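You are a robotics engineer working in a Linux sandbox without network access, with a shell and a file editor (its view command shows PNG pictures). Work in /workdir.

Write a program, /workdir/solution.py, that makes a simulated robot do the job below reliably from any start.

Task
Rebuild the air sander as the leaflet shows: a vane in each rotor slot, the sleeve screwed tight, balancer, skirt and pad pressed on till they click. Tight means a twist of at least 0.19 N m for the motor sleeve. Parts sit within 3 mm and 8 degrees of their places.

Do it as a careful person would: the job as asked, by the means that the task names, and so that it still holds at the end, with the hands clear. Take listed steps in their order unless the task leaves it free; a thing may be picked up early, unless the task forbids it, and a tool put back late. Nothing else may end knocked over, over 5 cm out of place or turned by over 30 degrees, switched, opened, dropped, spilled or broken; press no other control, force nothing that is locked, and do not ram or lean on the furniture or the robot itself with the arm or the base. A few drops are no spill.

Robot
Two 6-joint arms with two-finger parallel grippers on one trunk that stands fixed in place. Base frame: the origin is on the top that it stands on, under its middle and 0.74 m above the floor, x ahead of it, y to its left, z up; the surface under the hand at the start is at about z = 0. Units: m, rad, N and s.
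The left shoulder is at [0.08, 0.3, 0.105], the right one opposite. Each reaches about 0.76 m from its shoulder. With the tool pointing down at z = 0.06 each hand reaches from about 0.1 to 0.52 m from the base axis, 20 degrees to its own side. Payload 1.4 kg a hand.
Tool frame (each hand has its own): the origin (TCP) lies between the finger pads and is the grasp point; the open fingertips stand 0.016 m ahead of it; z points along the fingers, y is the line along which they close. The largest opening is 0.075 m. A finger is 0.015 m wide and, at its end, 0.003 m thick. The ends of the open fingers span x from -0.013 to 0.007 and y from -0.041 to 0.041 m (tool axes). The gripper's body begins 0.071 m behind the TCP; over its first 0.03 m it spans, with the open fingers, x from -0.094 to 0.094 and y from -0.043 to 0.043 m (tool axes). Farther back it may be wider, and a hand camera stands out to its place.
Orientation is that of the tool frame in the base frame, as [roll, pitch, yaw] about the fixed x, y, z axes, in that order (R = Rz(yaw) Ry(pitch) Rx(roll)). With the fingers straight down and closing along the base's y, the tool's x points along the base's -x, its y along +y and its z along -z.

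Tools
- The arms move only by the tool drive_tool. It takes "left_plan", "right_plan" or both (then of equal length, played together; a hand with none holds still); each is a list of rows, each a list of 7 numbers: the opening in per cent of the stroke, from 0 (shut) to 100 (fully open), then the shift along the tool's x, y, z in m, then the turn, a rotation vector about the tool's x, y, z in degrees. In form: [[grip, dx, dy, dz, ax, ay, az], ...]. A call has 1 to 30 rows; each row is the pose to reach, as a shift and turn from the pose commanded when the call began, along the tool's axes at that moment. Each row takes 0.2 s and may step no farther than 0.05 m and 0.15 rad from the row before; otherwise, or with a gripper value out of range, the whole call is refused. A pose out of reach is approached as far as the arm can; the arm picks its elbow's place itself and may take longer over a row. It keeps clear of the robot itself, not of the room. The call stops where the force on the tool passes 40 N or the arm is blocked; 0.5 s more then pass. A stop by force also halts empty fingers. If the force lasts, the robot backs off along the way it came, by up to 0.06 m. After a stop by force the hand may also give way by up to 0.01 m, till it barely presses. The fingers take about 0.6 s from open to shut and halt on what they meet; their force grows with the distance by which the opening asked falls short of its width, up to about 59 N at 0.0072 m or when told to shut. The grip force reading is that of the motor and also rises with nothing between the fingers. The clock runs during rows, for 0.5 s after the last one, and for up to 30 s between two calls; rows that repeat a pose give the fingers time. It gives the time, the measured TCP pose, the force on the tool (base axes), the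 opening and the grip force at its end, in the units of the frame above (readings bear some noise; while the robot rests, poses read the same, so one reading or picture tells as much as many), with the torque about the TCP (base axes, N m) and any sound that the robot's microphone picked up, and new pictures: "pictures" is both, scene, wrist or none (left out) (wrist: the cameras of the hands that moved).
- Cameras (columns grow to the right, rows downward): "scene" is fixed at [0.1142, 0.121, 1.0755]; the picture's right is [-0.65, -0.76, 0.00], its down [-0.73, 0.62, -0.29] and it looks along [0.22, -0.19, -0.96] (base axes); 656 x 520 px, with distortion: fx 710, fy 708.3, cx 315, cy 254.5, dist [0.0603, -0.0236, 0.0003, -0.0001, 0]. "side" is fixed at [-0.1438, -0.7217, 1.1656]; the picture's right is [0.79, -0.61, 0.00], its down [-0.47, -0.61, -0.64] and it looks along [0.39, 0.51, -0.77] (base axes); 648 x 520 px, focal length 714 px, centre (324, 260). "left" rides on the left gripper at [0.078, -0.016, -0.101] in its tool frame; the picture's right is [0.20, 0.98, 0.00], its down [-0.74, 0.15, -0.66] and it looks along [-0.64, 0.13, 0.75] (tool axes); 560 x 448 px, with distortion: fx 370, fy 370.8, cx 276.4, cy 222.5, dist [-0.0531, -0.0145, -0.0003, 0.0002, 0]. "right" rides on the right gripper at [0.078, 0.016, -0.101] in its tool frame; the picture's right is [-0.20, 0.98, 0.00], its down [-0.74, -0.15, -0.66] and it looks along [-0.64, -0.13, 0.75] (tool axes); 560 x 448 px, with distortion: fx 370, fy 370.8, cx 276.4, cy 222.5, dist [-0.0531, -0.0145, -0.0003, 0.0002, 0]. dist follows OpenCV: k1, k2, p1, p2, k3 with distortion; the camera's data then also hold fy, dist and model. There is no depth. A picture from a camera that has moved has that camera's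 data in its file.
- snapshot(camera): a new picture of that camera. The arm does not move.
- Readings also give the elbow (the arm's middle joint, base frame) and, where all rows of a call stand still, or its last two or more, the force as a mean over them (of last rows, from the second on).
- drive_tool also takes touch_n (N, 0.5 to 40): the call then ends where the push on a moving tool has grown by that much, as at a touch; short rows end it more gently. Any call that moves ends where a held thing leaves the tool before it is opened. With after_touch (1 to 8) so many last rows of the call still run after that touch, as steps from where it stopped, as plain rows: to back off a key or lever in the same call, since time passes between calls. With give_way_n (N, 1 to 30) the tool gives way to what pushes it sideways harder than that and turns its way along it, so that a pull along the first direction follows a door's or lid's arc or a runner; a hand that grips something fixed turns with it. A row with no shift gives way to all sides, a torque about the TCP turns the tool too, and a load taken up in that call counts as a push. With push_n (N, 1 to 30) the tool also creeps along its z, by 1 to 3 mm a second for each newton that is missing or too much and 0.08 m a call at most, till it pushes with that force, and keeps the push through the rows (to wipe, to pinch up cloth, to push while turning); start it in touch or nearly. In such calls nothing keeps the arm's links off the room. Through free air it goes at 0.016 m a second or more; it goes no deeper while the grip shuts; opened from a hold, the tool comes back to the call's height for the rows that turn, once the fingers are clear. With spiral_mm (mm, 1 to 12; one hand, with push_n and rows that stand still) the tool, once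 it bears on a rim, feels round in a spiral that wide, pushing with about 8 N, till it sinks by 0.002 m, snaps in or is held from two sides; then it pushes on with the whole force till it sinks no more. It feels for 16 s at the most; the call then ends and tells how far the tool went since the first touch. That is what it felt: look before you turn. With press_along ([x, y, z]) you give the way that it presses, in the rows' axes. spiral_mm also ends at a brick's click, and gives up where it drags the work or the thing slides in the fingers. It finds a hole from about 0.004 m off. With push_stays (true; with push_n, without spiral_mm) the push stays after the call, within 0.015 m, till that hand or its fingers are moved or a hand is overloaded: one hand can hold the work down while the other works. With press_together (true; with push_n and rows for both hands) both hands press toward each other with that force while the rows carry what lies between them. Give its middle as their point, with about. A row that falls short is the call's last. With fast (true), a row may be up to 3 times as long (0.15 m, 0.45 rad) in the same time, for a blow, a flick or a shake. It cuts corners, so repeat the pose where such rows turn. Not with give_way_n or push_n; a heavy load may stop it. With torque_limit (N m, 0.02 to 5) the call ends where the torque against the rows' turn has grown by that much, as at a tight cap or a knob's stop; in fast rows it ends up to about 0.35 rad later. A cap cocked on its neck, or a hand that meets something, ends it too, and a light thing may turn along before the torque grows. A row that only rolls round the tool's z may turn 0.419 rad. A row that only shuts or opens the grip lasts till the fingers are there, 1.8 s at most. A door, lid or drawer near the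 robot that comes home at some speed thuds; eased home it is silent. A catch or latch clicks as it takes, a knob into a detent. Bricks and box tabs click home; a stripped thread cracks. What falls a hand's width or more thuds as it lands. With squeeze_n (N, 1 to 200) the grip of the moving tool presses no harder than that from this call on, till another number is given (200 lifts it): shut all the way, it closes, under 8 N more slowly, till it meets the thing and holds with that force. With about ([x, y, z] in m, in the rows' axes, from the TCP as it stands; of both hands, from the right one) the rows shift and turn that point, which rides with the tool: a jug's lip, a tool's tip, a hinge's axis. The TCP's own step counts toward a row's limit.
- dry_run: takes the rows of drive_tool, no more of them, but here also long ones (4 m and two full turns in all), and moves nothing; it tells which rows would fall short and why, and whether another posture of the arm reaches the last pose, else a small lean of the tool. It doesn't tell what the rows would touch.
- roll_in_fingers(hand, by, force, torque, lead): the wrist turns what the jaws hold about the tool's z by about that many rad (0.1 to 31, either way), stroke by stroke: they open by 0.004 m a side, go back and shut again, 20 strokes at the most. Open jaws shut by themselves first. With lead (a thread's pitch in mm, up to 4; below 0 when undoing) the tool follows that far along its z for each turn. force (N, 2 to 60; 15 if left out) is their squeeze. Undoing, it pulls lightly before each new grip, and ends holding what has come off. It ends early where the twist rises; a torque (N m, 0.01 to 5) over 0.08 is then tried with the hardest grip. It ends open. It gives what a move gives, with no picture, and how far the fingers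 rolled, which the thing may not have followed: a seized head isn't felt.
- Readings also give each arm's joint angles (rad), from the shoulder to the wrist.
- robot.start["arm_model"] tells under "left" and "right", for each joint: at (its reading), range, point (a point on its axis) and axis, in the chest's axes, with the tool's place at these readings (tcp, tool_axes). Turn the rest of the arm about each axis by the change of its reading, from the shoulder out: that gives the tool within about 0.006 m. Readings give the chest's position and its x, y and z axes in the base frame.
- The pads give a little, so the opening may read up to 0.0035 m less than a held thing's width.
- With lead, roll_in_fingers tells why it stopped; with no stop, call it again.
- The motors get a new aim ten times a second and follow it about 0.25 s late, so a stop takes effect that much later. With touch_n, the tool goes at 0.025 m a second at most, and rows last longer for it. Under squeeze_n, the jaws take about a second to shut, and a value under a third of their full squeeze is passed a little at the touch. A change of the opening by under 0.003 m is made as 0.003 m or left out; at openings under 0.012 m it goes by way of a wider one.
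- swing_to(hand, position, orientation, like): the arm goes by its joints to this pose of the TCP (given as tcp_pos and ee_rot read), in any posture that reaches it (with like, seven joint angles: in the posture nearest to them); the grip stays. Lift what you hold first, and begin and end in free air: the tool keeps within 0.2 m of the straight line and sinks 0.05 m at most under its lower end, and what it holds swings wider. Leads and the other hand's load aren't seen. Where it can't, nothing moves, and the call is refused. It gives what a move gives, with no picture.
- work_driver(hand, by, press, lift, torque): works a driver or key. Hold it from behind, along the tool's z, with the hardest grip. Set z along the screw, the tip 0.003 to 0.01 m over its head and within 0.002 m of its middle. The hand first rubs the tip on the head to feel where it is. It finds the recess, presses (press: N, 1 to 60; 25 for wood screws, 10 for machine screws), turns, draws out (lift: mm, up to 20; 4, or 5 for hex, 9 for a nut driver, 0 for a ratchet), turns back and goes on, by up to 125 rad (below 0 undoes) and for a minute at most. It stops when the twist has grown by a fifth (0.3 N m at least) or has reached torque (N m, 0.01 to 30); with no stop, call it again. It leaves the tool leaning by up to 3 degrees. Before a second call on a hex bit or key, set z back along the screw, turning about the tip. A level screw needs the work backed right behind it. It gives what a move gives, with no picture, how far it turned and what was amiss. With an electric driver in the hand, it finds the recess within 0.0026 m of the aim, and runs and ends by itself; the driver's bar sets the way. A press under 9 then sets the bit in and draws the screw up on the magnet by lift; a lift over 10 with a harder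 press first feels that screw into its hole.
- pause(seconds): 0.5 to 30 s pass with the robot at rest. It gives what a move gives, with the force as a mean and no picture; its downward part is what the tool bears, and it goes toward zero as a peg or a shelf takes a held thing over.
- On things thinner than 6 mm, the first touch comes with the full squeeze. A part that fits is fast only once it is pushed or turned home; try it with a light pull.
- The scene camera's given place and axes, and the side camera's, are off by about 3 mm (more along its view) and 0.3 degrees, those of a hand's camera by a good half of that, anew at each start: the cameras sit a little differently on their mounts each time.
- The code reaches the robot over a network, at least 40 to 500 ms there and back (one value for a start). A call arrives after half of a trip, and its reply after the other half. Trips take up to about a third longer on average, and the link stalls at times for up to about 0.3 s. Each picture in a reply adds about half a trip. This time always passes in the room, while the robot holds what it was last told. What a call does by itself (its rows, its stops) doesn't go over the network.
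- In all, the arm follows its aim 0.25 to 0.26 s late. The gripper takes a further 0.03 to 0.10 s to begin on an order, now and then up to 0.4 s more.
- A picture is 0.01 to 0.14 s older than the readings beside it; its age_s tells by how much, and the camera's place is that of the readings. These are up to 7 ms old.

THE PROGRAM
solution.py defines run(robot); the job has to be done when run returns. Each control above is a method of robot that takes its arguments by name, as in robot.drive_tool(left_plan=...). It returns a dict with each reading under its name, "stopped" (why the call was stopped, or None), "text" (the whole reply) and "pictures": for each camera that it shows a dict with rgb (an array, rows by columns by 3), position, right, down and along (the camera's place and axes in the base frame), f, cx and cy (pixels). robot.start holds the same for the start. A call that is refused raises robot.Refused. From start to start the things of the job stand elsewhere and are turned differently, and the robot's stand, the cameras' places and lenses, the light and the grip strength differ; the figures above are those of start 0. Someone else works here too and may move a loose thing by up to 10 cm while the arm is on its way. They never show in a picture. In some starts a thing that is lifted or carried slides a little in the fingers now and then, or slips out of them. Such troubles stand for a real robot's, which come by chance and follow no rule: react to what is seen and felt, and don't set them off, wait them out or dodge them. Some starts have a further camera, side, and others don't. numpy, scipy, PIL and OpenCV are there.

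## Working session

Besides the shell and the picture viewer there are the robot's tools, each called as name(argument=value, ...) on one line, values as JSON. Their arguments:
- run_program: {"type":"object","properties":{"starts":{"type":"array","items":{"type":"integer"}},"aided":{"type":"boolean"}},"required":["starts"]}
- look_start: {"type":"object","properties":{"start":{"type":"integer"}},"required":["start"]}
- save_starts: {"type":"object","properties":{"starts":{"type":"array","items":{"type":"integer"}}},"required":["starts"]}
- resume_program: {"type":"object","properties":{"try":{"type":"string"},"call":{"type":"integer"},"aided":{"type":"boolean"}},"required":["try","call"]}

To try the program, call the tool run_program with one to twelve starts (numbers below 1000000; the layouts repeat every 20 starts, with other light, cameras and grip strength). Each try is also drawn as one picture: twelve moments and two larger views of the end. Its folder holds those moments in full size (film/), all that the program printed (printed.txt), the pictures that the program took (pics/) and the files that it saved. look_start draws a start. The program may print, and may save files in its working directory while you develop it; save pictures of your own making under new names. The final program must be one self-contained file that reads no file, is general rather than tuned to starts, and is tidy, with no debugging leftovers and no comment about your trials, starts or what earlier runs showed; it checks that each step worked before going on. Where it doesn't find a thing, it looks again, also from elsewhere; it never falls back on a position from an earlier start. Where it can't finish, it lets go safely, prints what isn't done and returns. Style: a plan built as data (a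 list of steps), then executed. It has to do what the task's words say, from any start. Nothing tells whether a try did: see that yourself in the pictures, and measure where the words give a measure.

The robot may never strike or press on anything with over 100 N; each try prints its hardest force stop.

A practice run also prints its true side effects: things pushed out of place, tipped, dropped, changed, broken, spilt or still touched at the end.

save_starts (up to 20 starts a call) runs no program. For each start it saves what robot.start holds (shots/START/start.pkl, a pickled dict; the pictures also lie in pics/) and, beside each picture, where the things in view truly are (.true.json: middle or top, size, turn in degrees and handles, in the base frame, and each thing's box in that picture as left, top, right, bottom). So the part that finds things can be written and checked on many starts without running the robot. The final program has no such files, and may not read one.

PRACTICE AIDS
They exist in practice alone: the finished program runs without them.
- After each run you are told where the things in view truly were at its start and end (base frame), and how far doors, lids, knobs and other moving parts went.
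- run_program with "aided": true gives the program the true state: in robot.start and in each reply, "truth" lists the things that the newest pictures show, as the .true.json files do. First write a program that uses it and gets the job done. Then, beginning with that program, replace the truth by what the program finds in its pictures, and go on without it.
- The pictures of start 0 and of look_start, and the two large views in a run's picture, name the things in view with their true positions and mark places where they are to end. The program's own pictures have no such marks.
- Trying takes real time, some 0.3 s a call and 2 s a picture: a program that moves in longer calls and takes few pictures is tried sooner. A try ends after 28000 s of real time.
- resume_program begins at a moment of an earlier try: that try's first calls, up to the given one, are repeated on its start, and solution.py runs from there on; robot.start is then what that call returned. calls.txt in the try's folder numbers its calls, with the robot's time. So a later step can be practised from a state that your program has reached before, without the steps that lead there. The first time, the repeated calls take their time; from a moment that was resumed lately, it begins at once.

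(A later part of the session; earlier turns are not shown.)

```bash
cd /workdir/src; cat d_chain.py e_arm.py f_cell.py
```

```text
# ---------------------------------------------------------------- arms

JOINTS = [0, 1, 3, 4, 5, 6]


class Chain:
    """The kinematics of one arm as its motors read. Works on single postures and on stacks of them."""

    def __init__(self, start, hand):
        model = start["arm_model"][hand]
        chest = pose(np.array(start["chest axes"]).T, start["chest position"])
        self.at, self.range = np.array(model["at"])[JOINTS], np.array(model["range"])[JOINTS]
        self.point = apply(chest, np.array(model["point"])[JOINTS])
        self.axis = np.array([unit(chest[:3, :3] @ model["axis"][j]) for j in JOINTS])
        u, _, v = np.linalg.svd(np.array(model["tool_axes"]).T)
        self.tool = chest @ pose(u @ v, model["tcp"])
        self.screws = np.zeros((6, 4, 4))
        for screw, axis, point in zip(self.screws, self.axis, self.point):
            screw[:3, :3], screw[:3, 3] = skew(axis), np.cross(point, axis)

    def links(self, q):
        """The tool's pose, and a point and the direction of each joint's axis."""
        angle = (np.asarray(q) - self.at)[..., None, None]
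        steps = np.eye(4) + np.sin(angle) * self.screws + (1 - np.cos(angle)) * (self.screws @ self.screws)
        T, points, axes = np.eye(4), [], []
        for i in range(6):
            T = T @ steps[..., i, :, :]
            points.append(T[..., :3, :3] @ self.point[i] + T[..., :3, 3])
            axes.append(T[..., :3, :3] @ self.axis[i])
        return T @ self.tool, np.stack(points, -2), np.stack(axes, -2)

    def forward(self, q):
        return self.links(q)[0]

    def jacobian(self, q, point=None):
        T, points, axes = self.links(q)
        point = T[..., None, :3, 3] if point is None else point
        return T, np.concatenate([np.cross(axes, point - points), axes], -1).swapaxes(-1, -2)

    def inverse(self, goal, q=None):
        """The joint angles for a tool pose, and how far they stay inside their ranges (negative: no such posture)."""
        if q is None:
            q = np.tile(self.at, goal.shape[:-2] + (1,))
            to, now = goal[..., :2, 3] - self.point[0, :2], self.tool[:2, 3] - self.point[0, :2]
            q[..., 0] += (np.arctan2(to[..., 1], to[..., 0]) - np.arctan2(now[1], now[0])) * self.axis[0, 2]
            twist = self.forward(q)[..., :3, :3].swapaxes(-1, -2) @ goal[..., :3, :3]
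            spin = np.arctan2(twist[..., 1, 0] - twist[..., 0, 1], twist[..., 0, 0] + twist[..., 1, 1])
            q[..., 5] += spin * np.sign(self.axis[5] @ self.tool[:3, 2])
        q = q + np.zeros(goal.shape[:-2] + (6,))
        for _ in range(25):
            T, J = self.jacobian(q)
            error = np.concatenate([goal[..., :3, 3] - T[..., :3, 3], rotvec(goal[..., :3, :3] @ T[..., :3, :3].swapaxes(-1, -2))], -1)
            miss = np.abs(error).max(-1)
            if miss.max() < 1e-6:
                break
            Jt = J.swapaxes(-1, -2)
            step = np.linalg.solve(Jt @ J + 1e-5 * np.eye(6), Jt @ error[..., None])[..., 0]
            q = q + step / np.maximum(1, np.abs(step).max(-1, keepdims=True) / 0.4)
        middle = self.range.mean(1)
        q = middle + wrap(q - middle)
        return q, np.where(miss < 1e-4, self.margin(q), -9.0)

    def margin(self, q):
        return np.minimum(q - self.range[:, 0], self.range[:, 1] - q).min(-1)


STIFFNESS = np.array([80.0, 80, 80, 10, 10, 10])
LAG = np.array([[7.5, 16, 13, 17, 14.5, 16], [-7.5, -19, -19, -17, -14.5, -16]]) * 1e-3
SLACK = np.array([3, 1, 1, 1, 2, 1]) * 1e-3
JITTER = np.array([4.5, 2.5, 2.5, 2.2, 6, 2.0]) * 1e-3
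ROW_SHIFT, ROW_TURN, ROWS = 0.047, 0.14, 30


class Failed(Exception):
    """A step, or one try at it, did not work."""


class Arm:
    """One arm: what its motors aim at, how they lag, and what the pictures have shown of its true pose."""

    def __init__(self, cell, hand):
        self.cell, self.hand, self.chain = cell, hand, Chain(cell.robot.start, hand)
        self.side = 1 if hand == "left" else -1
        self.q = self.aim = None
        self.lag, self.slack, self.driven = LAG.copy(), np.zeros(6), np.zeros(6)
        self.base, self.tip, self.local, self.mount = np.eye(4), np.eye(4), np.eye(4), MOUNT[hand]
        self.offset, self.play = np.zeros(6), -np.array([3, 0, 0, 0, 2, 1]) * 1e-3
        self.cov = np.diag(np.r_[[0.02] * 6, [0.003] * 6, [0.005] * 3, [0.05] * 3, [0.008, 0.008, 0.004], [0.01] * 3] ** 2)
        self.opening, self.gap = STROKE, STROKE
        self.load, self.grip, self.hold, self.weight = None, None, None, 0.0

    def read(self, reply):
        R = Rotation.from_euler("xyz", reply[self.hand + "_ee_rot"]).as_matrix()
        q, _ = self.chain.inverse(pose(R, reply[self.hand + "_tcp_pos"]), np.array(reply[self.hand + "_joint angles"])[JOINTS])
        if self.q is not None:
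            step = q - self.q
            real = (np.abs(step) > 0.004) | (self.driven * step > 0.001)
            self.slack = np.clip(self.slack + step * real / SLACK, -1, 1)
        self.driven = np.zeros(6)
        self.q, self.gap = q, max(reply[self.hand + "_finger_gap"], 0.0)

    # Where the tool truly is, in the station's frame.

    def model(self, q):
        return self.base @ self.chain.forward(q + self.offset + self.play * self.slack) @ self.tip

    def pose(self, q=None):
        return self.local @ self.model(self.q if q is None else q)

    def posture(self, T, near=None):
        """The joint readings at which the tool has a pose, and their margin to the joints' ends."""
        extra = self.offset + self.play * self.slack
        q, margin = self.chain.inverse(inv(self.local @ self.base) @ T @ inv(self.tip), None if near is None else near + extra)
        return q - extra, np.where((margin > -9) & self.unfolded(q), self.chain.margin(q - extra), -9.0)

    def jacobian(self, point, q=None):
        q = self.q if q is None else q
        _, J = self.chain.jacobian(q + self.offset, apply(inv(self.base), point))
        return np.kron(np.eye(2), self.base[:3, :3]) @ J

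    @property
    def foot(self):
        return apply(self.base, self.chain.point[0])

    def heading(self, point):
        return np.arctan2(*(point - self.foot)[1::-1])

    def camera(self):
        """The camera's pose by the model, its covariance, and how it changes with the model's numbers."""
        T = self.model(self.q)
        eye = apply(T, self.mount[:3, 3])
        J, lever = self.jacobian(eye), [np.block([[np.eye(3), -skew(eye - p)], [np.zeros((3, 3)), np.eye(3)]]) for p in (T[:3, 3], self.foot)]
        slopes = np.hstack([J, J * self.slack, lever[0] @ np.kron(np.eye(2), T[:3, :3]), lever[1]])
        return T @ self.mount, slopes @ self.cov @ slopes.T + spread_of(0.6 * MM, 0.0025), slopes

    def learn(self, seen, cov):
        """Takes in the camera's pose as a picture shows it."""
        T, prior, slopes = self.camera()
        gain = self.cov @ slopes.T @ np.linalg.inv(prior)
        change = gain @ twist_to(seen, T, T[:3, 3])
        self.cov = self.cov - gain @ (prior - cov) @ gain.T
        self.offset, self.play = self.offset + change[:6], self.play + change[6:12]
        self.tip = self.tip @ pose(rot(change[15:18]), change[12:15])
        self.base = moved(self.base, change[18:], self.foot)
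        self.local = seen @ inv(self.model(self.q) @ self.mount)

    # What the arm takes up.

    def bodies(self, q=None, gap=None, grown=0.0):
        return [(jaws(round((self.gap if gap is None else gap) / MM), grown) + PALM + WRIST, self.pose(q))]

    def limbs(self, q=None):
        """Points along the arm from the elbow to the palm."""
        q = self.q if q is None else q
        T, points, _ = self.chain.links(q + self.offset)
        line = apply(self.base, np.r_[points[2:5], [apply(T, [-0.03, 0, -0.13])]])
        return np.concatenate([np.linspace(a, b, 5) for a, b in zip(line, line[1:])])

    def unfolded(self, q, lenience=0.0):
        """Whether the hand and its camera keep away from the arm's own base and from the trunk."""
        T = self.chain.forward(q)
        points = (T[..., None, :3, :3] @ np.array([[0.088, 0, -0.11], [0, 0, 0]])[..., None])[..., :2, 0] + T[..., None, :2, 3]
        return (np.linalg.norm(points - self.chain.point[0, :2], axis=-1).min(-1) > 0.108 - lenience) & (np.linalg.norm(points, axis=-1).min(-1) > 0.123 - lenience)

    # Moving.

    def send(self, aims, leeway=0.12, **options):
        """Has the motors aim at these postures one row after another."""
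        steps = [self.aim]
        for aim in np.clip(aims, *self.chain.range.T):
            a, b = self.chain.forward(np.array([steps[-1], aim]))
            size = max(np.linalg.norm(b[:3, 3] - a[:3, 3]) / ROW_SHIFT, np.linalg.norm(rotvec(a[:3, :3].T @ b[:3, :3])) / ROW_TURN)
            steps += list(np.linspace(steps[-1], aim, 2 if size < 1 else int(size * 1.1) + 2)[1:])
        for first in range(1, len(steps), ROWS):
            chunk = np.array(steps[first:first + ROWS])
            rows = inv(self.chain.forward(self.aim)) @ self.chain.forward(chunk)
            plan = np.c_[np.full(len(rows), self.opening / STROKE * 100), rows[:, :3, 3], rotvec(rows[:, :3, :3]) / DEG]
            reply = self.cell.call("drive_tool", pictures="none", **{self.hand + "_plan": plan.tolist()}, **options)
            self.aim = chunk[-1]
            if reply["stopped"] or np.abs(self.aim - self.q).max() > leeway:
                self.swing(self.q)
                raise Failed(f"the {self.hand} arm was stopped: {reply['stopped'] or 'it fell short'}")

    def swing(self, q):
        T = self.chain.forward(q)
        self.cell.call("swing_to", hand=self.hand, position=T[:3, 3].tolist(), orientation=Rotation.from_matrix(T[:3, :3]).as_euler("xyz").tolist())
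        self.aim = q

    def follow(self, path, wait=2, preload=0.0, free=True):
        """Moves through the postures, aiming ahead of each joint by its friction. preload adds to the aim."""
        path, start = np.array(path), self.q
        aims, way = [], np.zeros(6)
        for step, q, extra in zip(np.diff(np.r_[[start], path], axis=0), path, np.zeros(path.shape) + preload):
            way = np.where(np.abs(step) > 1e-4, np.sign(step), way)
            aims.append(q + self.lead(way) + self.bearing(q) + extra)
        self.driven = way
        self.send(aims + aims[-1:] * wait, 0.12 if free else 0.6)
        wanted, went = path[-1] - start, self.q - start
        if free and np.abs(wanted).max() < 0.08:
            gain = np.where(went * way < 0.001, 0.8, 0.3) * (wanted * way > 0.001)
            self.lag += gain * np.clip(wanted - went, -0.005, 0.005) * [way > 0, way < 0]
            self.lag = np.clip(self.lag, LAG - 0.012, LAG + 0.012)
        dbg.moved(self, wanted, went, free)  #D

    def lead(self, way):
        """How far the aim has to lead each joint for it to move this way, or to rest."""
        return np.choose(np.sign(way).astype(int) + 1, [self.lag[1], self.lag.mean(0), self.lag[0]])

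    def bearing(self, q):
        """How far the aim has to lead for the arm to bear its load."""
        return self.push(self.pose(q)[:3, 3], UP * self.weight, q=q) if self.weight else 0.0

    def push(self, point, force, torque=(0, 0, 0), q=None):
        """How far the aim has to lead for the tool to give a force and a torque at a point."""
        return np.r_[force, torque] @ self.jacobian(point, q) / STIFFNESS

    def line(self, goal, step=0.012, start=None):
        """The postures along a straight line to a pose."""
        T, near = self.pose(start), self.q if start is None else start
        twist = twist_to(goal, T, T[:3, 3])
        n = int(max(np.linalg.norm(twist[:3]) / step, np.linalg.norm(twist[3:]) / 0.1)) + 1
        path, margin = self.posture(np.array([moved(T, twist * (k + 1) / n, T[:3, 3]) for k in range(n)]), near)
        if margin.min() < -0.02:
            raise Failed(f"the {self.hand} arm cannot reach there")
        return path

    def slide(self, goal, step=0.012):
        self.follow(self.line(goal, step))

    def dip(self, point, depth):
        """Lowers a point of the tool until it may touch. The shoulder alone moves, which keeps it on its line."""
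        step = np.eye(6)[1] * -depth / self.jacobian(point)[2, 1]
        self.follow(np.linspace(self.q, self.q + step, int(abs(depth) / (3 * MM)) + 2)[1:], free=False)

    def best_step(self, twist, point, weights):
        """The joint step for a small twist of a point. Each joint that moves adds jitter, so few are used."""
        J, wanted = weights @ self.jacobian(point), weights @ twist
        best = wanted @ wanted, np.zeros(6)
        for choice in range(1, 64):
            used = [j for j in range(6) if choice >> j & 1]
            step = np.zeros(6)
            step[used] = np.linalg.solve(J[:, used].T @ J[:, used] + 30 * np.eye(len(used)), J[:, used].T @ wanted)
            cost = ((J @ step - wanted) ** 2).sum() + ((J[:, used] * JITTER[used]) ** 2).sum() * 0.5
            if cost < best[0] and self.chain.margin(self.q + step) > 0:
                best = cost, step
        return best[1]

    def settle(self, goal, point, spread, tries=5):
        """Nudges the tool until it is at the goal within the spread, a covariance about the point. Tells whether it moved."""
        weights = np.linalg.cholesky(np.linalg.inv(spread)).T
        for count in range(tries):
            twist = twist_to(goal, self.pose(), point)
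            step = self.best_step(twist, point, weights)
            if np.linalg.norm(weights @ twist) < 1 or not step.any():
                return count > 0
            self.follow([self.q + step])
        return True

    def set_opening(self, opening, squeeze=None):
        self.opening = opening
        self.send([self.q + self.lag.mean(0) + self.bearing(self.q)] * 2, 0.6, **({} if squeeze is None else {"squeeze_n": squeeze}))


# ---------------------------------------------------------------- the cell: looking and getting about

class Lost(Failed):
    """A part is not where it was thought to be."""

    def __init__(self, part, where):
        super().__init__(f"the {part.kind} is not {where}")
        self.part = part


class Part:
    """A part of the sander and what is known of it."""

    def __init__(self, kind):
        self.kind, self.solids = kind, SHAPES[kind]
        self.cloud = np.concatenate([s.cloud for s in self.solids])
        self.height, self.radius = self.cloud[:, 2].max(), np.hypot(*self.cloud[:, :2].T).max()
        self.period = {"rotor": SLOT_PITCH, "vane": np.pi, "balancer": 2 * np.pi}.get(kind, 1e-6)
        self.T, self.last, self.seated, self.clicked = None, None, False, False
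        self.tried, self.shunned = None, []

    def like(self, T, other):
        """Of the poses in which the part looks as it does at T, the one nearest to the other."""
        angle = yaw(inv(T) @ other)
        return T @ turn(z=angle - wrap(angle, self.period))

    def upturned(self, T):
        return T @ shift(z=self.height) @ turn(x=np.pi)

    def lose(self):
        if self.T is not None:
            self.T, self.last = None, self.T

    def middle(self, T=None):
        return apply(self.T if T is None else T, [0, 0, self.height / 2])

    def find(self, views, T, prior, others, tries=3):
        """The part's best fit in the pictures, near a pose."""
        if self.kind == "vane":
            views = [view.red for view in views if view.inside(view.project(self.middle(T)), -30)]
        fit = locate(views, self.solids, T, prior, self.middle(T), others, tries)
        dbg.quiet or dbg.fitted(self, views, fit, T, others)  #D
        return fit


class Cell:
    """The robot, the station and the parts. Poses are in the station's frame: on the table under the sander's axis."""

    def __init__(self, robot):
        self.robot = robot
        self.arms = [Arm(self, hand) for hand in HANDS]
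        self.parts = [Part(kind) for kind in SHAPES for _ in range(SLOTS if kind == "vane" else 1)]
        self.room = [(TABLE, np.eye(4)), (LEAFLET, shift(0.175, -0.11)), (LEAFLET, shift(0.175, 0.11))]
        for arm in self.arms:
            arm.read(robot.start)

    def call(self, name, **arguments):
        try:
            reply = getattr(self.robot, name)(**arguments)
        except self.robot.Refused as refusal:
            raise Failed(f"{name} was refused: {refusal}") from None
        dbg.called(self, name, arguments, reply)  #D
        for arm in self.arms if name != "snapshot" else ():
            arm.read(reply)
            if arm.load and any(sound in str(reply.get("heard")) for sound in ("snap", "click")):
                arm.load.clicked = True
        return reply

    def other(self, arm):
        return self.arms[arm is self.arms[0]]

    def part(self, kind):
        return next(part for part in self.parts if part.kind == kind)

    def things(self, *leave_out):
        """The parts that rest somewhere, as bodies."""
        held = [arm.load for arm in self.arms]
        return [(p.solids, p.T) for p in self.parts if p.T is not None and p not in held and p not in leave_out]

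    def carried(self, *leave_out):
        return [(arm.load.solids, arm.pose() @ arm.hold) for arm in self.arms if arm.load and arm.load not in leave_out]

    def obstacles(self, *leave_out):
        return [(STATION, np.eye(4))] + self.room + self.things(*leave_out)

    # Looking.

    def find_mount(self, arm, picture):
        """Corrects the camera's place on the hand from the fingers in its picture."""
        view = View(picture)
        view.T, view.screens = MOUNT[arm.hand], [(PALM, np.eye(4))]
        fit = locate([view], fingers(round(arm.gap / MM, 1)), np.eye(4), spread_of(1.7 * MM, 0.003), view.eye)
        arm.mount = inv(fit.T) @ MOUNT[arm.hand]

    def look(self, arm):
        """A picture from the hand, with the camera's pose taken from the station in it."""
        view = View(self.call("snapshot", camera=arm.hand)["pictures"][arm.hand])
        own, hands = fingers(round(arm.gap / MM * 2) / 2, 0.7) + PALM, self.other(arm).bodies(grown=2.0)
        for _ in range(3):
            view.T, prior, _ = arm.camera()
            view.screens = [(own, view.T @ inv(arm.mount))] + hands
            fit = locate([view], STATION, np.eye(4), prior, view.eye, self.things() + self.carried(), tries=2)
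            rough = np.trace(prior[3:, 3:]) > 0.02 ** 2
            if fit.quality < 0.42 or fit.count < (150 if rough else 20):
                arm.local = np.eye(4)
                break
            arm.learn(inv(fit.T) @ view.T, fit.cov + (prior * 0.02 if rough else 0))
            if not rough:
                break
        view.T, view.screens = arm.pose() @ arm.mount, [(own, arm.pose())] + hands
        dbg.looked(self, arm, view, fit, prior)  #D
        return view

    def aim_camera(self, arm, point, distance, elevation, beside=()):
        """Takes the hand to where its camera sees a point and leaves the other arm room for the postures beside."""
        choices = list(itertools.product((0, 0.3, -0.3, 0.6, -0.6, 0.9, -0.9), (0, 0.15, -0.15, -0.3, -0.45), (0, 0.025, 0.05, 0.08, 0.12), (0.12, 0.3, -0.05)))
        choices.sort(key=lambda c: abs(c[0]) * 0.7 + abs(c[1]) * 2 + c[2] * 12 + abs(c[3] - 0.12))
        poses = []
        for swerve, steeper, farther, below in choices:
            heading, angle = arm.heading(point) + swerve, elevation + steeper
            R = tool_axes(heading, 0.86 - angle + below)
            eye = point + (distance + farther) * (UP * np.sin(angle) - toward(heading) * np.cos(angle))
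            poses.append(pose(R, eye - R @ (arm.mount[:3, 3] * [1, 0, 1])))
        free = (q for q, margin in zip(*arm.posture(np.array(poses)))
                if margin > 0.04 and self.room_for(arm, q, self.obstacles(), 0.016) >= 0.016 and all(self.apart(arm, q, b) > 0.01 for b in beside))
        arm.opening = STROKE
        for from_afar, postures in enumerate(itertools.tee(itertools.islice(free, 8))):
            if from_afar:
                self.go(arm, self.way(arm, self.parking(arm)))
            for q in postures:
                if self.way(arm, q, alone=not beside):
                    return self.travel(arm, q)
        raise Failed(f"the {arm.hand} camera cannot get a view")

    # Getting about.

    def room_for(self, arm, q, bodies, enough, gap=None):
        """How far the hand and its load stay from the bodies at a posture."""
        (solids, T), = arm.bodies(q, gap)
        room = clearance(solids, T, bodies, enough)
        return clearance(arm.load.solids, T @ arm.hold, bodies, room) if arm.load else room

    def apart(self, arm, q, other_q=None):
        """How much room is left between the arms beyond what the robot keeps by itself."""
        other = self.other(arm)
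        limbs, hands = [arm.limbs(q), other.limbs(other_q)], arm.bodies(q) + other.bodies(other_q)
        crosswise = min(s.distance(apply(inv(T), points)).min() for (_, T), points in zip(hands, limbs[::-1]) for s in PALM + WRIST)
        return min(np.linalg.norm(limbs[0][:, None] - limbs[1], axis=2).min() - 0.13, crosswise - 0.07, clearance(*hands[0], hands[1:], 0.05) - 0.022)

    def raised(self, arm, q, level, radius=0.0):
        """The posture lifted by shoulder and elbow until the tool is at least at a level, and so far from the arm's base."""
        q, place = q.copy(), arm.pose(q)[:3, 3]
        rise = max(level - place[2], 0) * UP + max(radius - np.linalg.norm((place - arm.foot)[:2]), 0) * toward(arm.heading(place))
        for _ in range(4):
            q[1:3] += np.linalg.lstsq(arm.jacobian(arm.pose(q)[:3, 3], q)[:3, 1:3], rise / 4, rcond=None)[0]
        return np.clip(q, *(arm.chain.range + [0.02, -0.02]).T) if rise.any() else q

    def between(self, arm, a, b, step):
        size = max(np.linalg.norm(arm.pose(a)[:3, 3] - arm.pose(b)[:3, 3]), np.abs(b - a).max() * 0.28)
        return list(np.linspace(a, b, int(size / step) + 2)[1:]) if size > 0 else []

    def way(self, arm, goal, alone=False):
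        """The corners of a way to a posture that keeps clear of everything, or None."""
        bodies, ends = self.obstacles(), [arm.q, goal]
        rooms = [self.room_for(arm, q, bodies, 0.015) - 0.001 for q in ends]
        places = [arm.pose(q)[:3, 3] for q in ends]
        closest = min(0, self.apart(arm, arm.q) - 0.002)

        def free(q, lenience):
            place, share = arm.pose(q)[:3, 3], 1 if lenience < 0.01 else 0.7
            wanted = min(0.014, *[min(room, room * share) + 0.12 * max(np.linalg.norm(place - p) + min(room, 0) * 3 - lenience, 0)
                                  for room, p in zip(rooms, places)])
            return (self.room_for(arm, q, bodies, max(wanted, 0)) >= wanted and arm.limbs(q)[:, 2].min() > 0.09
                    and (alone or self.apart(arm, q) >= closest) and (arm.unfolded(q, 0.012) or not arm.unfolded(arm.q, 0.01)))

        levels = [0.0, 0.07, 0.1, 0.13, 0.16, 0.19, 0.22, 0.26]
        if np.linalg.norm((places[0] - places[1])[:2]) > 0.08:
            levels = levels[3 if arm.load else 2:]
        for lenience, radius, level in itertools.product((0.005, 0.02, 0.06, 0.15), (0.0, 0.24, 0.29), levels):
            corners = [arm.q] + [self.raised(arm, q, level, radius) for q in ends] + [goal]
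            if all(free(q, lenience) for a, b in zip(corners, corners[1:]) for q in self.between(arm, a, b, 0.011)):
                return corners
        return None

    def travel(self, arm, goal):
        """Takes the arm to a posture. The other arm makes way if it has to."""
        corners = self.way(arm, goal)
        if corners is None and self.way(arm, goal, alone=True) is not None:
            other = self.other(arm)
            for bearing in (0.15, 0.8):
                if corners is None:
                    self.go(other, self.way(other, self.parking(other, bearing)))
                    corners = self.way(arm, goal)
        self.go(arm, corners)

    def go(self, arm, corners):
        if corners is None:
            raise Failed(f"there is no free way for the {arm.hand} arm")
        legs = [self.between(arm, a, b, 0.035) for a, b in zip(corners, corners[1:])]
        path = [q for leg in legs for q in leg + leg[-1:]]
        if path:
            arm.follow(path, wait=1)

    def park(self, arm):
        self.travel(arm, self.parking(arm))

    def parking(self, arm, bearing=0.15):
        bearing *= arm.side
        return arm.posture(pose(tool_axes(bearing, 0.45), arm.foot * [1, 1, 0] + toward(bearing) * 0.28 + UP * 0.2))[0]
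```

```bash
cd /workdir/src; cat g_find.py
```

```text
# ---------------------------------------------------------------- finding things

# Tool poses from which a hand's camera sees its half of the table: the bearing, radius and height from the arm's base,
# the lean and the swerve.
SURVEY = [(-0.6, 0.28, 0.18, 0.09, 0.0), (-0.6, 0.28, 0.22, 0.26, 0.5), (-1.2, 0.22, 0.18, 0.09, 0.5), (-1.2, 0.22, 0.14, 0.26, 1.0),
          (-0.3, 0.17, 0.14, 0.09, 1.5), (0.0, 0.22, 0.18, 0.26, 1.0), (0.0, 0.28, 0.22, 0.44, 0.0)]

# The least and the most of a part's picture that is blue, golden and dark.
COLOURS = {"rear plate": ((0, 0.3, 0), (0.1, 1, 0.6)), "rotor": ((0, 0, 0), (0.15, 0.25, 0.9)), "cylinder": ((0, 0, 0), (0.1, 0.25, 0.7)),
           "front plate": ((0.35, 0, 0), (1, 0.1, 0.7)), "sleeve": ((0, 0, 0.3), (0.2, 0.2, 1)), "balancer": ((0, 0, 0), (0.1, 0.2, 0.5)),
           "skirt": ((0, 0, 0), (0.1, 0.25, 0.4)), "pad": ((0, 0.22, 0), (0.1, 1, 0.85))}

# The turns about the vertical in which a part is looked for: standing, and where it can fall over, lying.
TURNS = {"rotor": np.arange(3) * SLOT_PITCH / 3, "balancer": np.arange(8) * np.pi / 4}
FALLS = {"rotor": np.arange(12) * np.pi / 6}
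END_FOR_END = shift(z=0.04) @ turn(x=np.pi)
ANY_WAY_ROUND = Rotation.create_group("I").as_matrix() @ rot([0.4, 0.3, 0.2])

# From which tilt a part counts as tilted and as lying, and the least share of its edges that shows in a dim picture.
TILTED, LYING, FAINT = 0.15, 1.0, 0.22


def spots(view, bodies, feet):
    """The clusters of edge pixels on the table that neither the station nor the bodies explain."""
    rows, columns = view.rgb.shape[:2]
    grid = np.dstack(np.meshgrid(np.arange(1.5, columns, 4), np.arange(1.5, rows, 4)))
    places = view.on_level(grid.reshape(-1, 2), BOARD_TOP + MM)
    free = (np.abs(places[:, :2] - [-0.02, 0]) < [0.3, 0.58]).all(1) & (np.linalg.norm(places - view.eye, axis=1) < 0.55)
    free &= np.abs(places[:, None, :2] - np.array(feet)[:, :2]).max(2).min(1) > 0.075
    free[free] = ~hidden(places[free], view.eye, [(SANDER, np.eye(4))] + bodies + view.screens)
    free = cv2.erode(np.kron(free.reshape(grid.shape[:2]), np.ones((4, 4), np.uint8))[:rows, :columns], np.ones((9, 9)))
    for a, b in (pair for slab in SLABS for pair in itertools.combinations(slab.cloud[:8], 2)):
        if (a != b).sum() == 1:
            line = np.linspace(a, b, 40)
            uv = view.project(line[(line - view.eye) @ view.T[:3, 2] > 0.08])
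            cv2.polylines(free, [uv[view.inside(uv, -60)].round().astype(np.int32)], False, 0, 9)
    step = np.sqrt(sum(cv2.Sobel(view.smooth, -1, *d, scale=0.125) ** 2 for d in ((1, 0), (0, 1))).sum(2))
    edges = (step > 9) & (free > 0)
    count, labels = cv2.connectedComponents(cv2.dilate(edges.astype(np.uint8), cv2.getStructuringElement(cv2.MORPH_ELLIPSE, (11, 11))))
    for label in range(1, count):
        uv = np.argwhere((labels == label) & edges)[:, ::-1].astype(np.int32)
        centre, sides, _ = cv2.minAreaRect(uv)
        sides = np.array(sides) * np.linalg.norm(view.on_level([centre], 0.02)[0] - view.eye) / view.f[0]
        if len(uv) > 40 and sides.min() > 0.011 and sides.max() > 0.02:
            yield uv, centre


def red_patches(view, bodies):
    """The middles of the red patches that the bodies do not explain."""
    red, green, blue = np.log(view.smooth + 4).transpose(2, 0, 1)
    _, _, stats, centres = cv2.connectedComponentsWithStats(((red - green > 0.6) & (green - blue < 0.4)).astype(np.uint8))
    centres = centres[(stats[:, cv2.CC_STAT_AREA] > 30) & (stats[:, cv2.CC_STAT_AREA] < 6000)]
    return centres[~hidden(view.on_level(centres, 0.0), view.eye, bodies + view.screens)] if len(centres) else centres


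def rests(part, line, leaning=True):
    """The ways in which a part may rest with its middle on a line, a point and a direction: poses and their covariances."""
    cloud, (start, direction) = part.cloud - [0, 0, part.height / 2], line

    def at(R, level, tilts):
        middle = start + direction * (level - (cloud @ R[2]).min() - start[2]) / direction[2]
        return pose(R, middle) @ shift(z=-part.height / 2), spread_of([8 * MM, 8 * MM, 1.5 * MM], [tilts, tilts, 0.25])

    here = part.middle(at(np.eye(3), BOARD_TOP / 2, 0)[0])
    beyond = BOARD.planes[:, :2] @ here[:2] + np.where(BOARD.planes[:, 2] == 0, BOARD.planes[:, 3], -9)
    outward, out = BOARD.planes[beyond.argmax(), :3], beyond.max()
    levels = [BOARD_TOP] * int(out < 0.015) + [0.0] * int(out > -0.005)
    levels += [slab.cloud[:, 2].max() for slab in SLABS[1:] if slab.distance(here[None] * [1, 1, 0] + UP * 0.016)[0] < 6 * MM]
    turns = [rot([0, 0, angle]) for angle in TURNS.get(part.kind, [0])]
    ways = [at(R, level, 0.01) for level in levels for R in turns]
    if leaning and -0.012 < out < part.radius + 0.012:
        ways += [at(rot(np.cross(UP, outward) * angle) @ R, 0.0, 0.1) for angle in (0.28, 0.52) for R in turns]
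    return ways + [at(rot([0, 0, angle]) @ rot([np.pi / 2, 0, 0]), level, 0.15) for level in levels for angle in FALLS.get(part.kind, [])]


def colour_match(part, view, T, others):
    """How well the colours in a part's outline suit the part, from 0 to 1."""
    uv = np.argwhere(view.silhouette(apply(T, part.cloud)))[:, ::-1]
    if len(uv) < 50:
        return 0.0
    uv = uv[::len(uv) // 150 + 1]
    uv = uv[~hidden(view.on_level(uv, part.middle(T)[2]), view.eye, others + view.screens)]
    if len(uv) < 15:
        return 0.0
    pixels = view.smooth[uv[:, 1], uv[:, 0]]
    (red, green, blue), dark = np.log(pixels + 4).T, pixels[:, 1] < 70
    shares = np.mean([blue - red > 0.3, (2 * green - red - blue > 0.16) & (red - blue > 0.2) & ~dark, dark], 1)
    least, most = COLOURS[part.kind]
    return max(1 - 4 * np.maximum(np.maximum(least - shares, shares - most), 0).sum(), 0)


class Finder(Cell):
    """Finds the station and the parts."""

    def find_station(self):
        """Places the arms in the station's frame, by a fixed camera."""
        cameras = [name for name in ("scene", "side") if name in self.robot.start["pictures"]]
        for bearing, camera in itertools.product((0.15, 0.7, -0.3), cameras):
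            for arm in self.arms:
                arm.swing(self.parking(arm, bearing))
            views = [View(reply["pictures"][camera]) for reply in (self.robot.start, self.call("snapshot", camera=camera))]
            prior = spread_of([0.035, 0.035, 0.003], [0.004, 0.004, 0.03])
            fits = [locate(views, STATION, shift(x, y), prior, np.array([x, y, 0]), tries=2)
                    for x in (0.27, 0.34, 0.41) for y in np.arange(-0.2, 0.21, 0.08)]
            fit = max(fits, key=lambda fit: fit.score)
            dbg.say("station", fit.quality, fit.T[:3, 3] * 1e3, yaw(fit.T))  #D
            if fit.quality > 0.38:
                for arm in self.arms:
                    arm.base = inv(pose(rot([0, 0, yaw(fit.T)]), fit.T[:3, 3] * [1, 1, 0]))
                return
        raise Failed("the sander is not to be seen")

    def look_at(self, arm, point, distance, elevation):
        """A list with a picture of a point, or an empty one where the arm cannot get a view."""
        try:
            self.aim_camera(arm, point, distance, elevation)
        except Failed:
            return []
        return [self.look(arm)]

    def survey(self, arm, variant):
        """Pictures of the arm's half of the table."""
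        views = self.look_at(arm, UP * 0.04, 0.27, 0.75)
        for bearing, radius, height, lean, swerve in SURVEY:
            bearing = (bearing + (0, 0.2, -0.2)[variant % 3]) * arm.side
            q, margin = arm.posture(pose(tool_axes(bearing + swerve * arm.side, lean), arm.foot * [1, 1, 0] + toward(bearing) * radius + UP * height))
            corners = self.way(arm, q) if margin > -0.1 else None
            if corners:
                self.go(arm, corners)
                views.append(self.look(arm))
        self.park(arm)
        return views

    def find_leaflet(self, views):
        views = sorted(views, key=lambda view: len(view.outline(SHEET, shift(0.185), [(STATION, np.eye(4))])[0]))[-4:]
        prior = spread_of([0.004, 0.02, 0.001], [0.001, 0.001, 0.02])
        fits = [locate(views, SHEET, shift(0.185, y), prior, np.array([0.185, y, 0]), [(STATION, np.eye(4))], 2) for y in np.arange(-0.1, 0.11, 0.04)]
        fit = max(fits, key=lambda fit: fit.score)
        dbg.say("leaflet", fit.quality, fit.T[:3, 3] * 1e3)  #D
        if fit.quality > 0.55 and fit.count > 100:
            self.room[1:] = [(LEAFLET, fit.T)]

    def possible(self, part, T):
        """Whether a part can rest at a pose: not sunk into the board, nor in another thing's place."""
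        points = apply(T, part.cloud)
        sunk = (points[:, 2] < BOARD_TOP - 3.5 * MM) & (BOARD.distance(points * [1, 1, 0] + UP * BOARD_TOP / 2) < -5.9 * MM)
        return (not sunk.any() and clearance(part.solids, T, [([PLATE] + SANDER, np.eye(4))] + self.room[1:], 0) > -6 * MM
                and all(np.linalg.norm(part.middle(T) - p.middle()) > 0.7 * (part.radius + p.radius) for p in self.parts if p.T is not None and p is not part))

    def missing(self):
        return [part for part in self.parts if part.T is None]

    def identify(self, views):
        """Looks for the missing parts among all that is unexplained in the pictures."""
        known, found = self.things() + self.carried(), []
        others = [(STATION, np.eye(4))] + known
        parts = [part for part in self.missing() if part.kind != "vane"]
        for view in views if parts else ():
            for (uv, centre), part in itertools.product(spots(view, known + self.room[1:], [arm.foot for arm in self.arms]), parts):
                for T, prior in rests(part, view.sight_line(centre)):
                    fit = locate([view], part.solids, T, prior, part.middle(T), others, tries=1)
                    explained = cv2.dilate(view.silhouette(apply(fit.T, part.cloud)), np.ones((7, 7)))[uv[:, 1], uv[:, 0]].mean()
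                    score = fit.score * explained * min(fit.count / 80, 1)
                    if score > 0.22:
                        found.append((score * colour_match(part, view, fit.T, others), part, fit.T))
        confirmed = []
        for score, part, T in sorted(found, key=lambda entry: -entry[0]):
            if score > 0.22 and sum(part is entry[1] for entry in confirmed) < 12:
                fit = Fit(views, part.solids, T, spread_of([3 * MM, 3 * MM, MM], 0.04), part.middle(T), others)
                confirmed.append((np.sqrt(score * max(fit.score, 0)), part, fit.T))
                dbg.conf.append((score, fit.score, part, fit.T))  #D
        for score, part, T in sorted(confirmed, key=lambda entry: -entry[0]):
            if part.T is None and score > 0.33 and self.possible(part, T):
                part.T = T
                dbg.say("found", part.kind, score, T[:3, 3] * 1e3, "tilt", tilt(T) / DEG)  #D

    def identify_vanes(self, views):
        """Looks for the missing vanes in the rack."""
        for T in RACK_PLACES:
            vane = next((part for part in self.missing() if part.kind == "vane"), None)
            if vane and self.possible(vane, T):
                fit = vane.find(views, T, spread_of(MM, 0.02), self.obstacles(), 1)
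                if fit.quality > 0.25 and fit.count > 15:
                    vane.T = T

    def track_vane(self, vane, views):
        """Looks for a missing vane, any way round, behind each red patch on the table or on top of the rotor."""
        others, places = [(STATION, np.eye(4))] + self.things() + self.carried(), []
        known = [(p.solids, p.T) for p in self.parts if p.kind == "vane" and p.T is not None] + self.room[1:]
        for view in views:
            for pixel in red_patches(view, known):
                low, high = [view.on_level([pixel], z)[0] for z in (0.021, 0.118)]
                places += [(np.linalg.norm(low - view.eye), view, low)] if np.hypot(*low[:2]) > 0.035 and abs(low[0]) < 0.25 else []
                places += [(np.linalg.norm(high - view.eye), view, high)] if np.hypot(*high[:2]) < 0.022 else []
        best, tried = 0.4, []
        for distance, view, place in sorted(places, key=lambda entry: entry[0]):
            if distance < 0.5 and all(np.linalg.norm(place - other) > 0.015 for other in tried):
                tried.append(place)
                near = sorted((v for v in views if v.inside(v.project(place), 10)), key=lambda v: np.linalg.norm(v.eye - place))[:4]
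                prior = spread_of(2 * MM, 0.22)
                prior[:3, :3] += np.outer(*[unit(place - view.eye) * 8 * MM] * 2)
                dbg.quiet = True  #D
                fits = [vane.find(near, pose(R, place) @ shift(z=-vane.height / 2), prior, others, 1) for R in ANY_WAY_ROUND]
                fits = [vane.find(near, T, spread_of(1.5 * MM, [0.015, 0.015, 0.1]), others)
                        for fit in sorted(fits, key=lambda fit: -fit.quality)[:8] for T in (fit.T, levelled(fit.T, vane.middle(fit.T)))]
                dbg.quiet = False  #D
                for fit in fits:
                    score = fit.quality * fit.count / (fit.count + 12) + 0.04 * (np.abs(fit.T[2, :3]).max() > 0.998)
                    dbg.conf.append((score, fit.score, vane, fit.T))  #D
                    if score > best and self.possible(vane, fit.T):
                        best, vane.T = score, fit.T if fit.T[2, 2] > 0 else vane.upturned(fit.T)
        dbg.say("tracked", len(tried), best, vane.T is not None and (vane.middle() * 1e3, np.arccos(np.abs(vane.T[2, :3])) / DEG))  #D

    def sweep(self, part, views):
        """Tries a missing part all over the table, in all pictures at once."""
        others = [(STATION, np.eye(4))] + self.things() + self.carried()
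        steps = np.array([(x, y, 0, 0, 0, 0) for x in np.arange(-5.5, 6) for y in np.arange(-5.5, 6)]) * 3 * MM
        ways = [way for x in np.arange(-0.19, 0.2, 0.036) for y in np.arange(-0.54, 0.55, 0.036) for way in rests(part, (np.array([x, y, 0]), UP), False)]
        middles = np.array([part.middle(T) for T, _ in ways])
        votes, counts = np.zeros((len(ways), len(steps))), np.full((len(ways), 1), 50)
        for view in views:
            for i in np.flatnonzero(view.inside(view.project(middles), 15) & (np.linalg.norm(middles - view.eye, axis=1) < 0.5)):
                probes = view.probes(part.solids, ways[i][0], middles[i], others)
                votes[i] += view.votes(probes, steps, 1.5)
                counts[i] += len(probes[0])
        guesses = ((shift(*steps[votes[i].argmax(), :3]) @ ways[i][0], ways[i][1]) for i in np.argsort(-(votes / counts).max(1)))
        best = 0.37
        for T, prior in itertools.islice((guess for guess in guesses if self.possible(part, guess[0])), 16):
            near = [view for view in views if view.inside(view.project(part.middle(T))) and np.linalg.norm(part.middle(T) - view.eye) < 0.55]
            fit = locate(near, part.solids, T, prior * 0.4, part.middle(T), others, 2)
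            colours = max([colour_match(part, view, fit.T, others) for view in near], default=0)
            score = fit.quality * fit.count / (fit.count + 60) * colours
            dbg.conf.append((score, fit.score, part, fit.T))  #D
            if score > best and self.possible(part, fit.T):
                best, part.T = score, fit.T
        dbg.say("swept", part.kind, best, part.T is not None and part.T[:3, 3] * 1e3)  #D

    def find_parts(self, variant=0):
        """Looks the whole table over for the missing parts."""
        views = [view for arm in self.arms if not arm.load for view in self.survey(arm, variant)]
        if len(self.room) > 2:
            self.find_leaflet(views)
        self.identify_vanes(views)
        self.identify(views)
        self.identify(views)
        for part in self.missing():
            (self.track_vane if part.kind == "vane" else self.sweep)(part, views)

    def sight(self, part, view):
        """Finds a resting part anew in a close picture, in whatever way it rests now."""
        old = part.last if part.T is None else part.T
        others, slim = self.obstacles(part) + self.carried(), part.kind == "vane"
        ways = [(old, spread_of((1.2 if slim else 4) * MM, [0.03, 0.03, 0.08]))]
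        roaming = not slim and np.hypot(*old[:2, 3]) > 0.03
        if roaming:
            ends = [old] + [old @ END_FOR_END] * int(part.kind == "rotor" and tilt(old) > LYING)
            ways += [(T @ turn(z=angle), spread_of(4 * MM, [0.05, 0.05, 0.2], T[:3, :3])) for T in ends for angle in TURNS.get(part.kind, [])]
            pixels = [centre for _, centre in spots(view, self.things(part) + self.room[1:], [arm.foot for arm in self.arms])]
            ways += [way for pixel in pixels + [view.project(part.middle(old))] for way in rests(part, view.sight_line(pixel))]
        dbg.quiet = True  #D
        fits = [part.find([view], T, prior, others, 2) for T, prior in ways]
        dbg.quiet = False  #D
        scores = [fit.score * min(fit.count / (15 if slim else 60), 1) for fit in fits]
        if roaming:
            scores = [score * colour_match(part, view, fit.T, others) * (1 if self.possible(part, fit.T) else 0.6) for score, fit in zip(scores, fits)]
        fit = fits[np.argmax(scores)]
        dbg.fitted(part, [view], fit, old, others); dbg.say("sight", part.kind, max(scores), np.argmax(scores), len(ways))  #D
        if max(scores) < FAINT + 0.04:
            raise Lost(part, "where it was")
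        part.T = part.like(fit.T, old)

    def look_closely(self, arm, part, place):
        """Looks for a missing part round a place."""
        views = self.look_at(arm, place, 0.27, 0.8)
        if part.kind == "vane":
            views += self.look_at(arm, place, 0.19, 0.55) + self.look_at(arm, place, 0.19, 1.1)
            self.identify_vanes(views)
            if part.T is None:
                self.track_vane(part, views)
        elif views:
            with contextlib.suppress(Lost):
                self.sight(part, views[0])

    def find_again(self, part):
        """Looks for a part round its last place, then all over the table."""
        if part.last is not None:
            place = part.middle(part.last)
            for arm in sorted(self.arms, key=lambda arm: np.linalg.norm(arm.foot - place)):
                if part.T is None and not arm.load and np.linalg.norm(arm.foot - place) < 0.6:
                    self.look_closely(arm, part, place)
        for variant in (1, 2, 0):
            if part.T is None:
                self.find_parts(variant)
        if part.T is None:
            raise Failed(f"the {part.kind} is not to be found")
```

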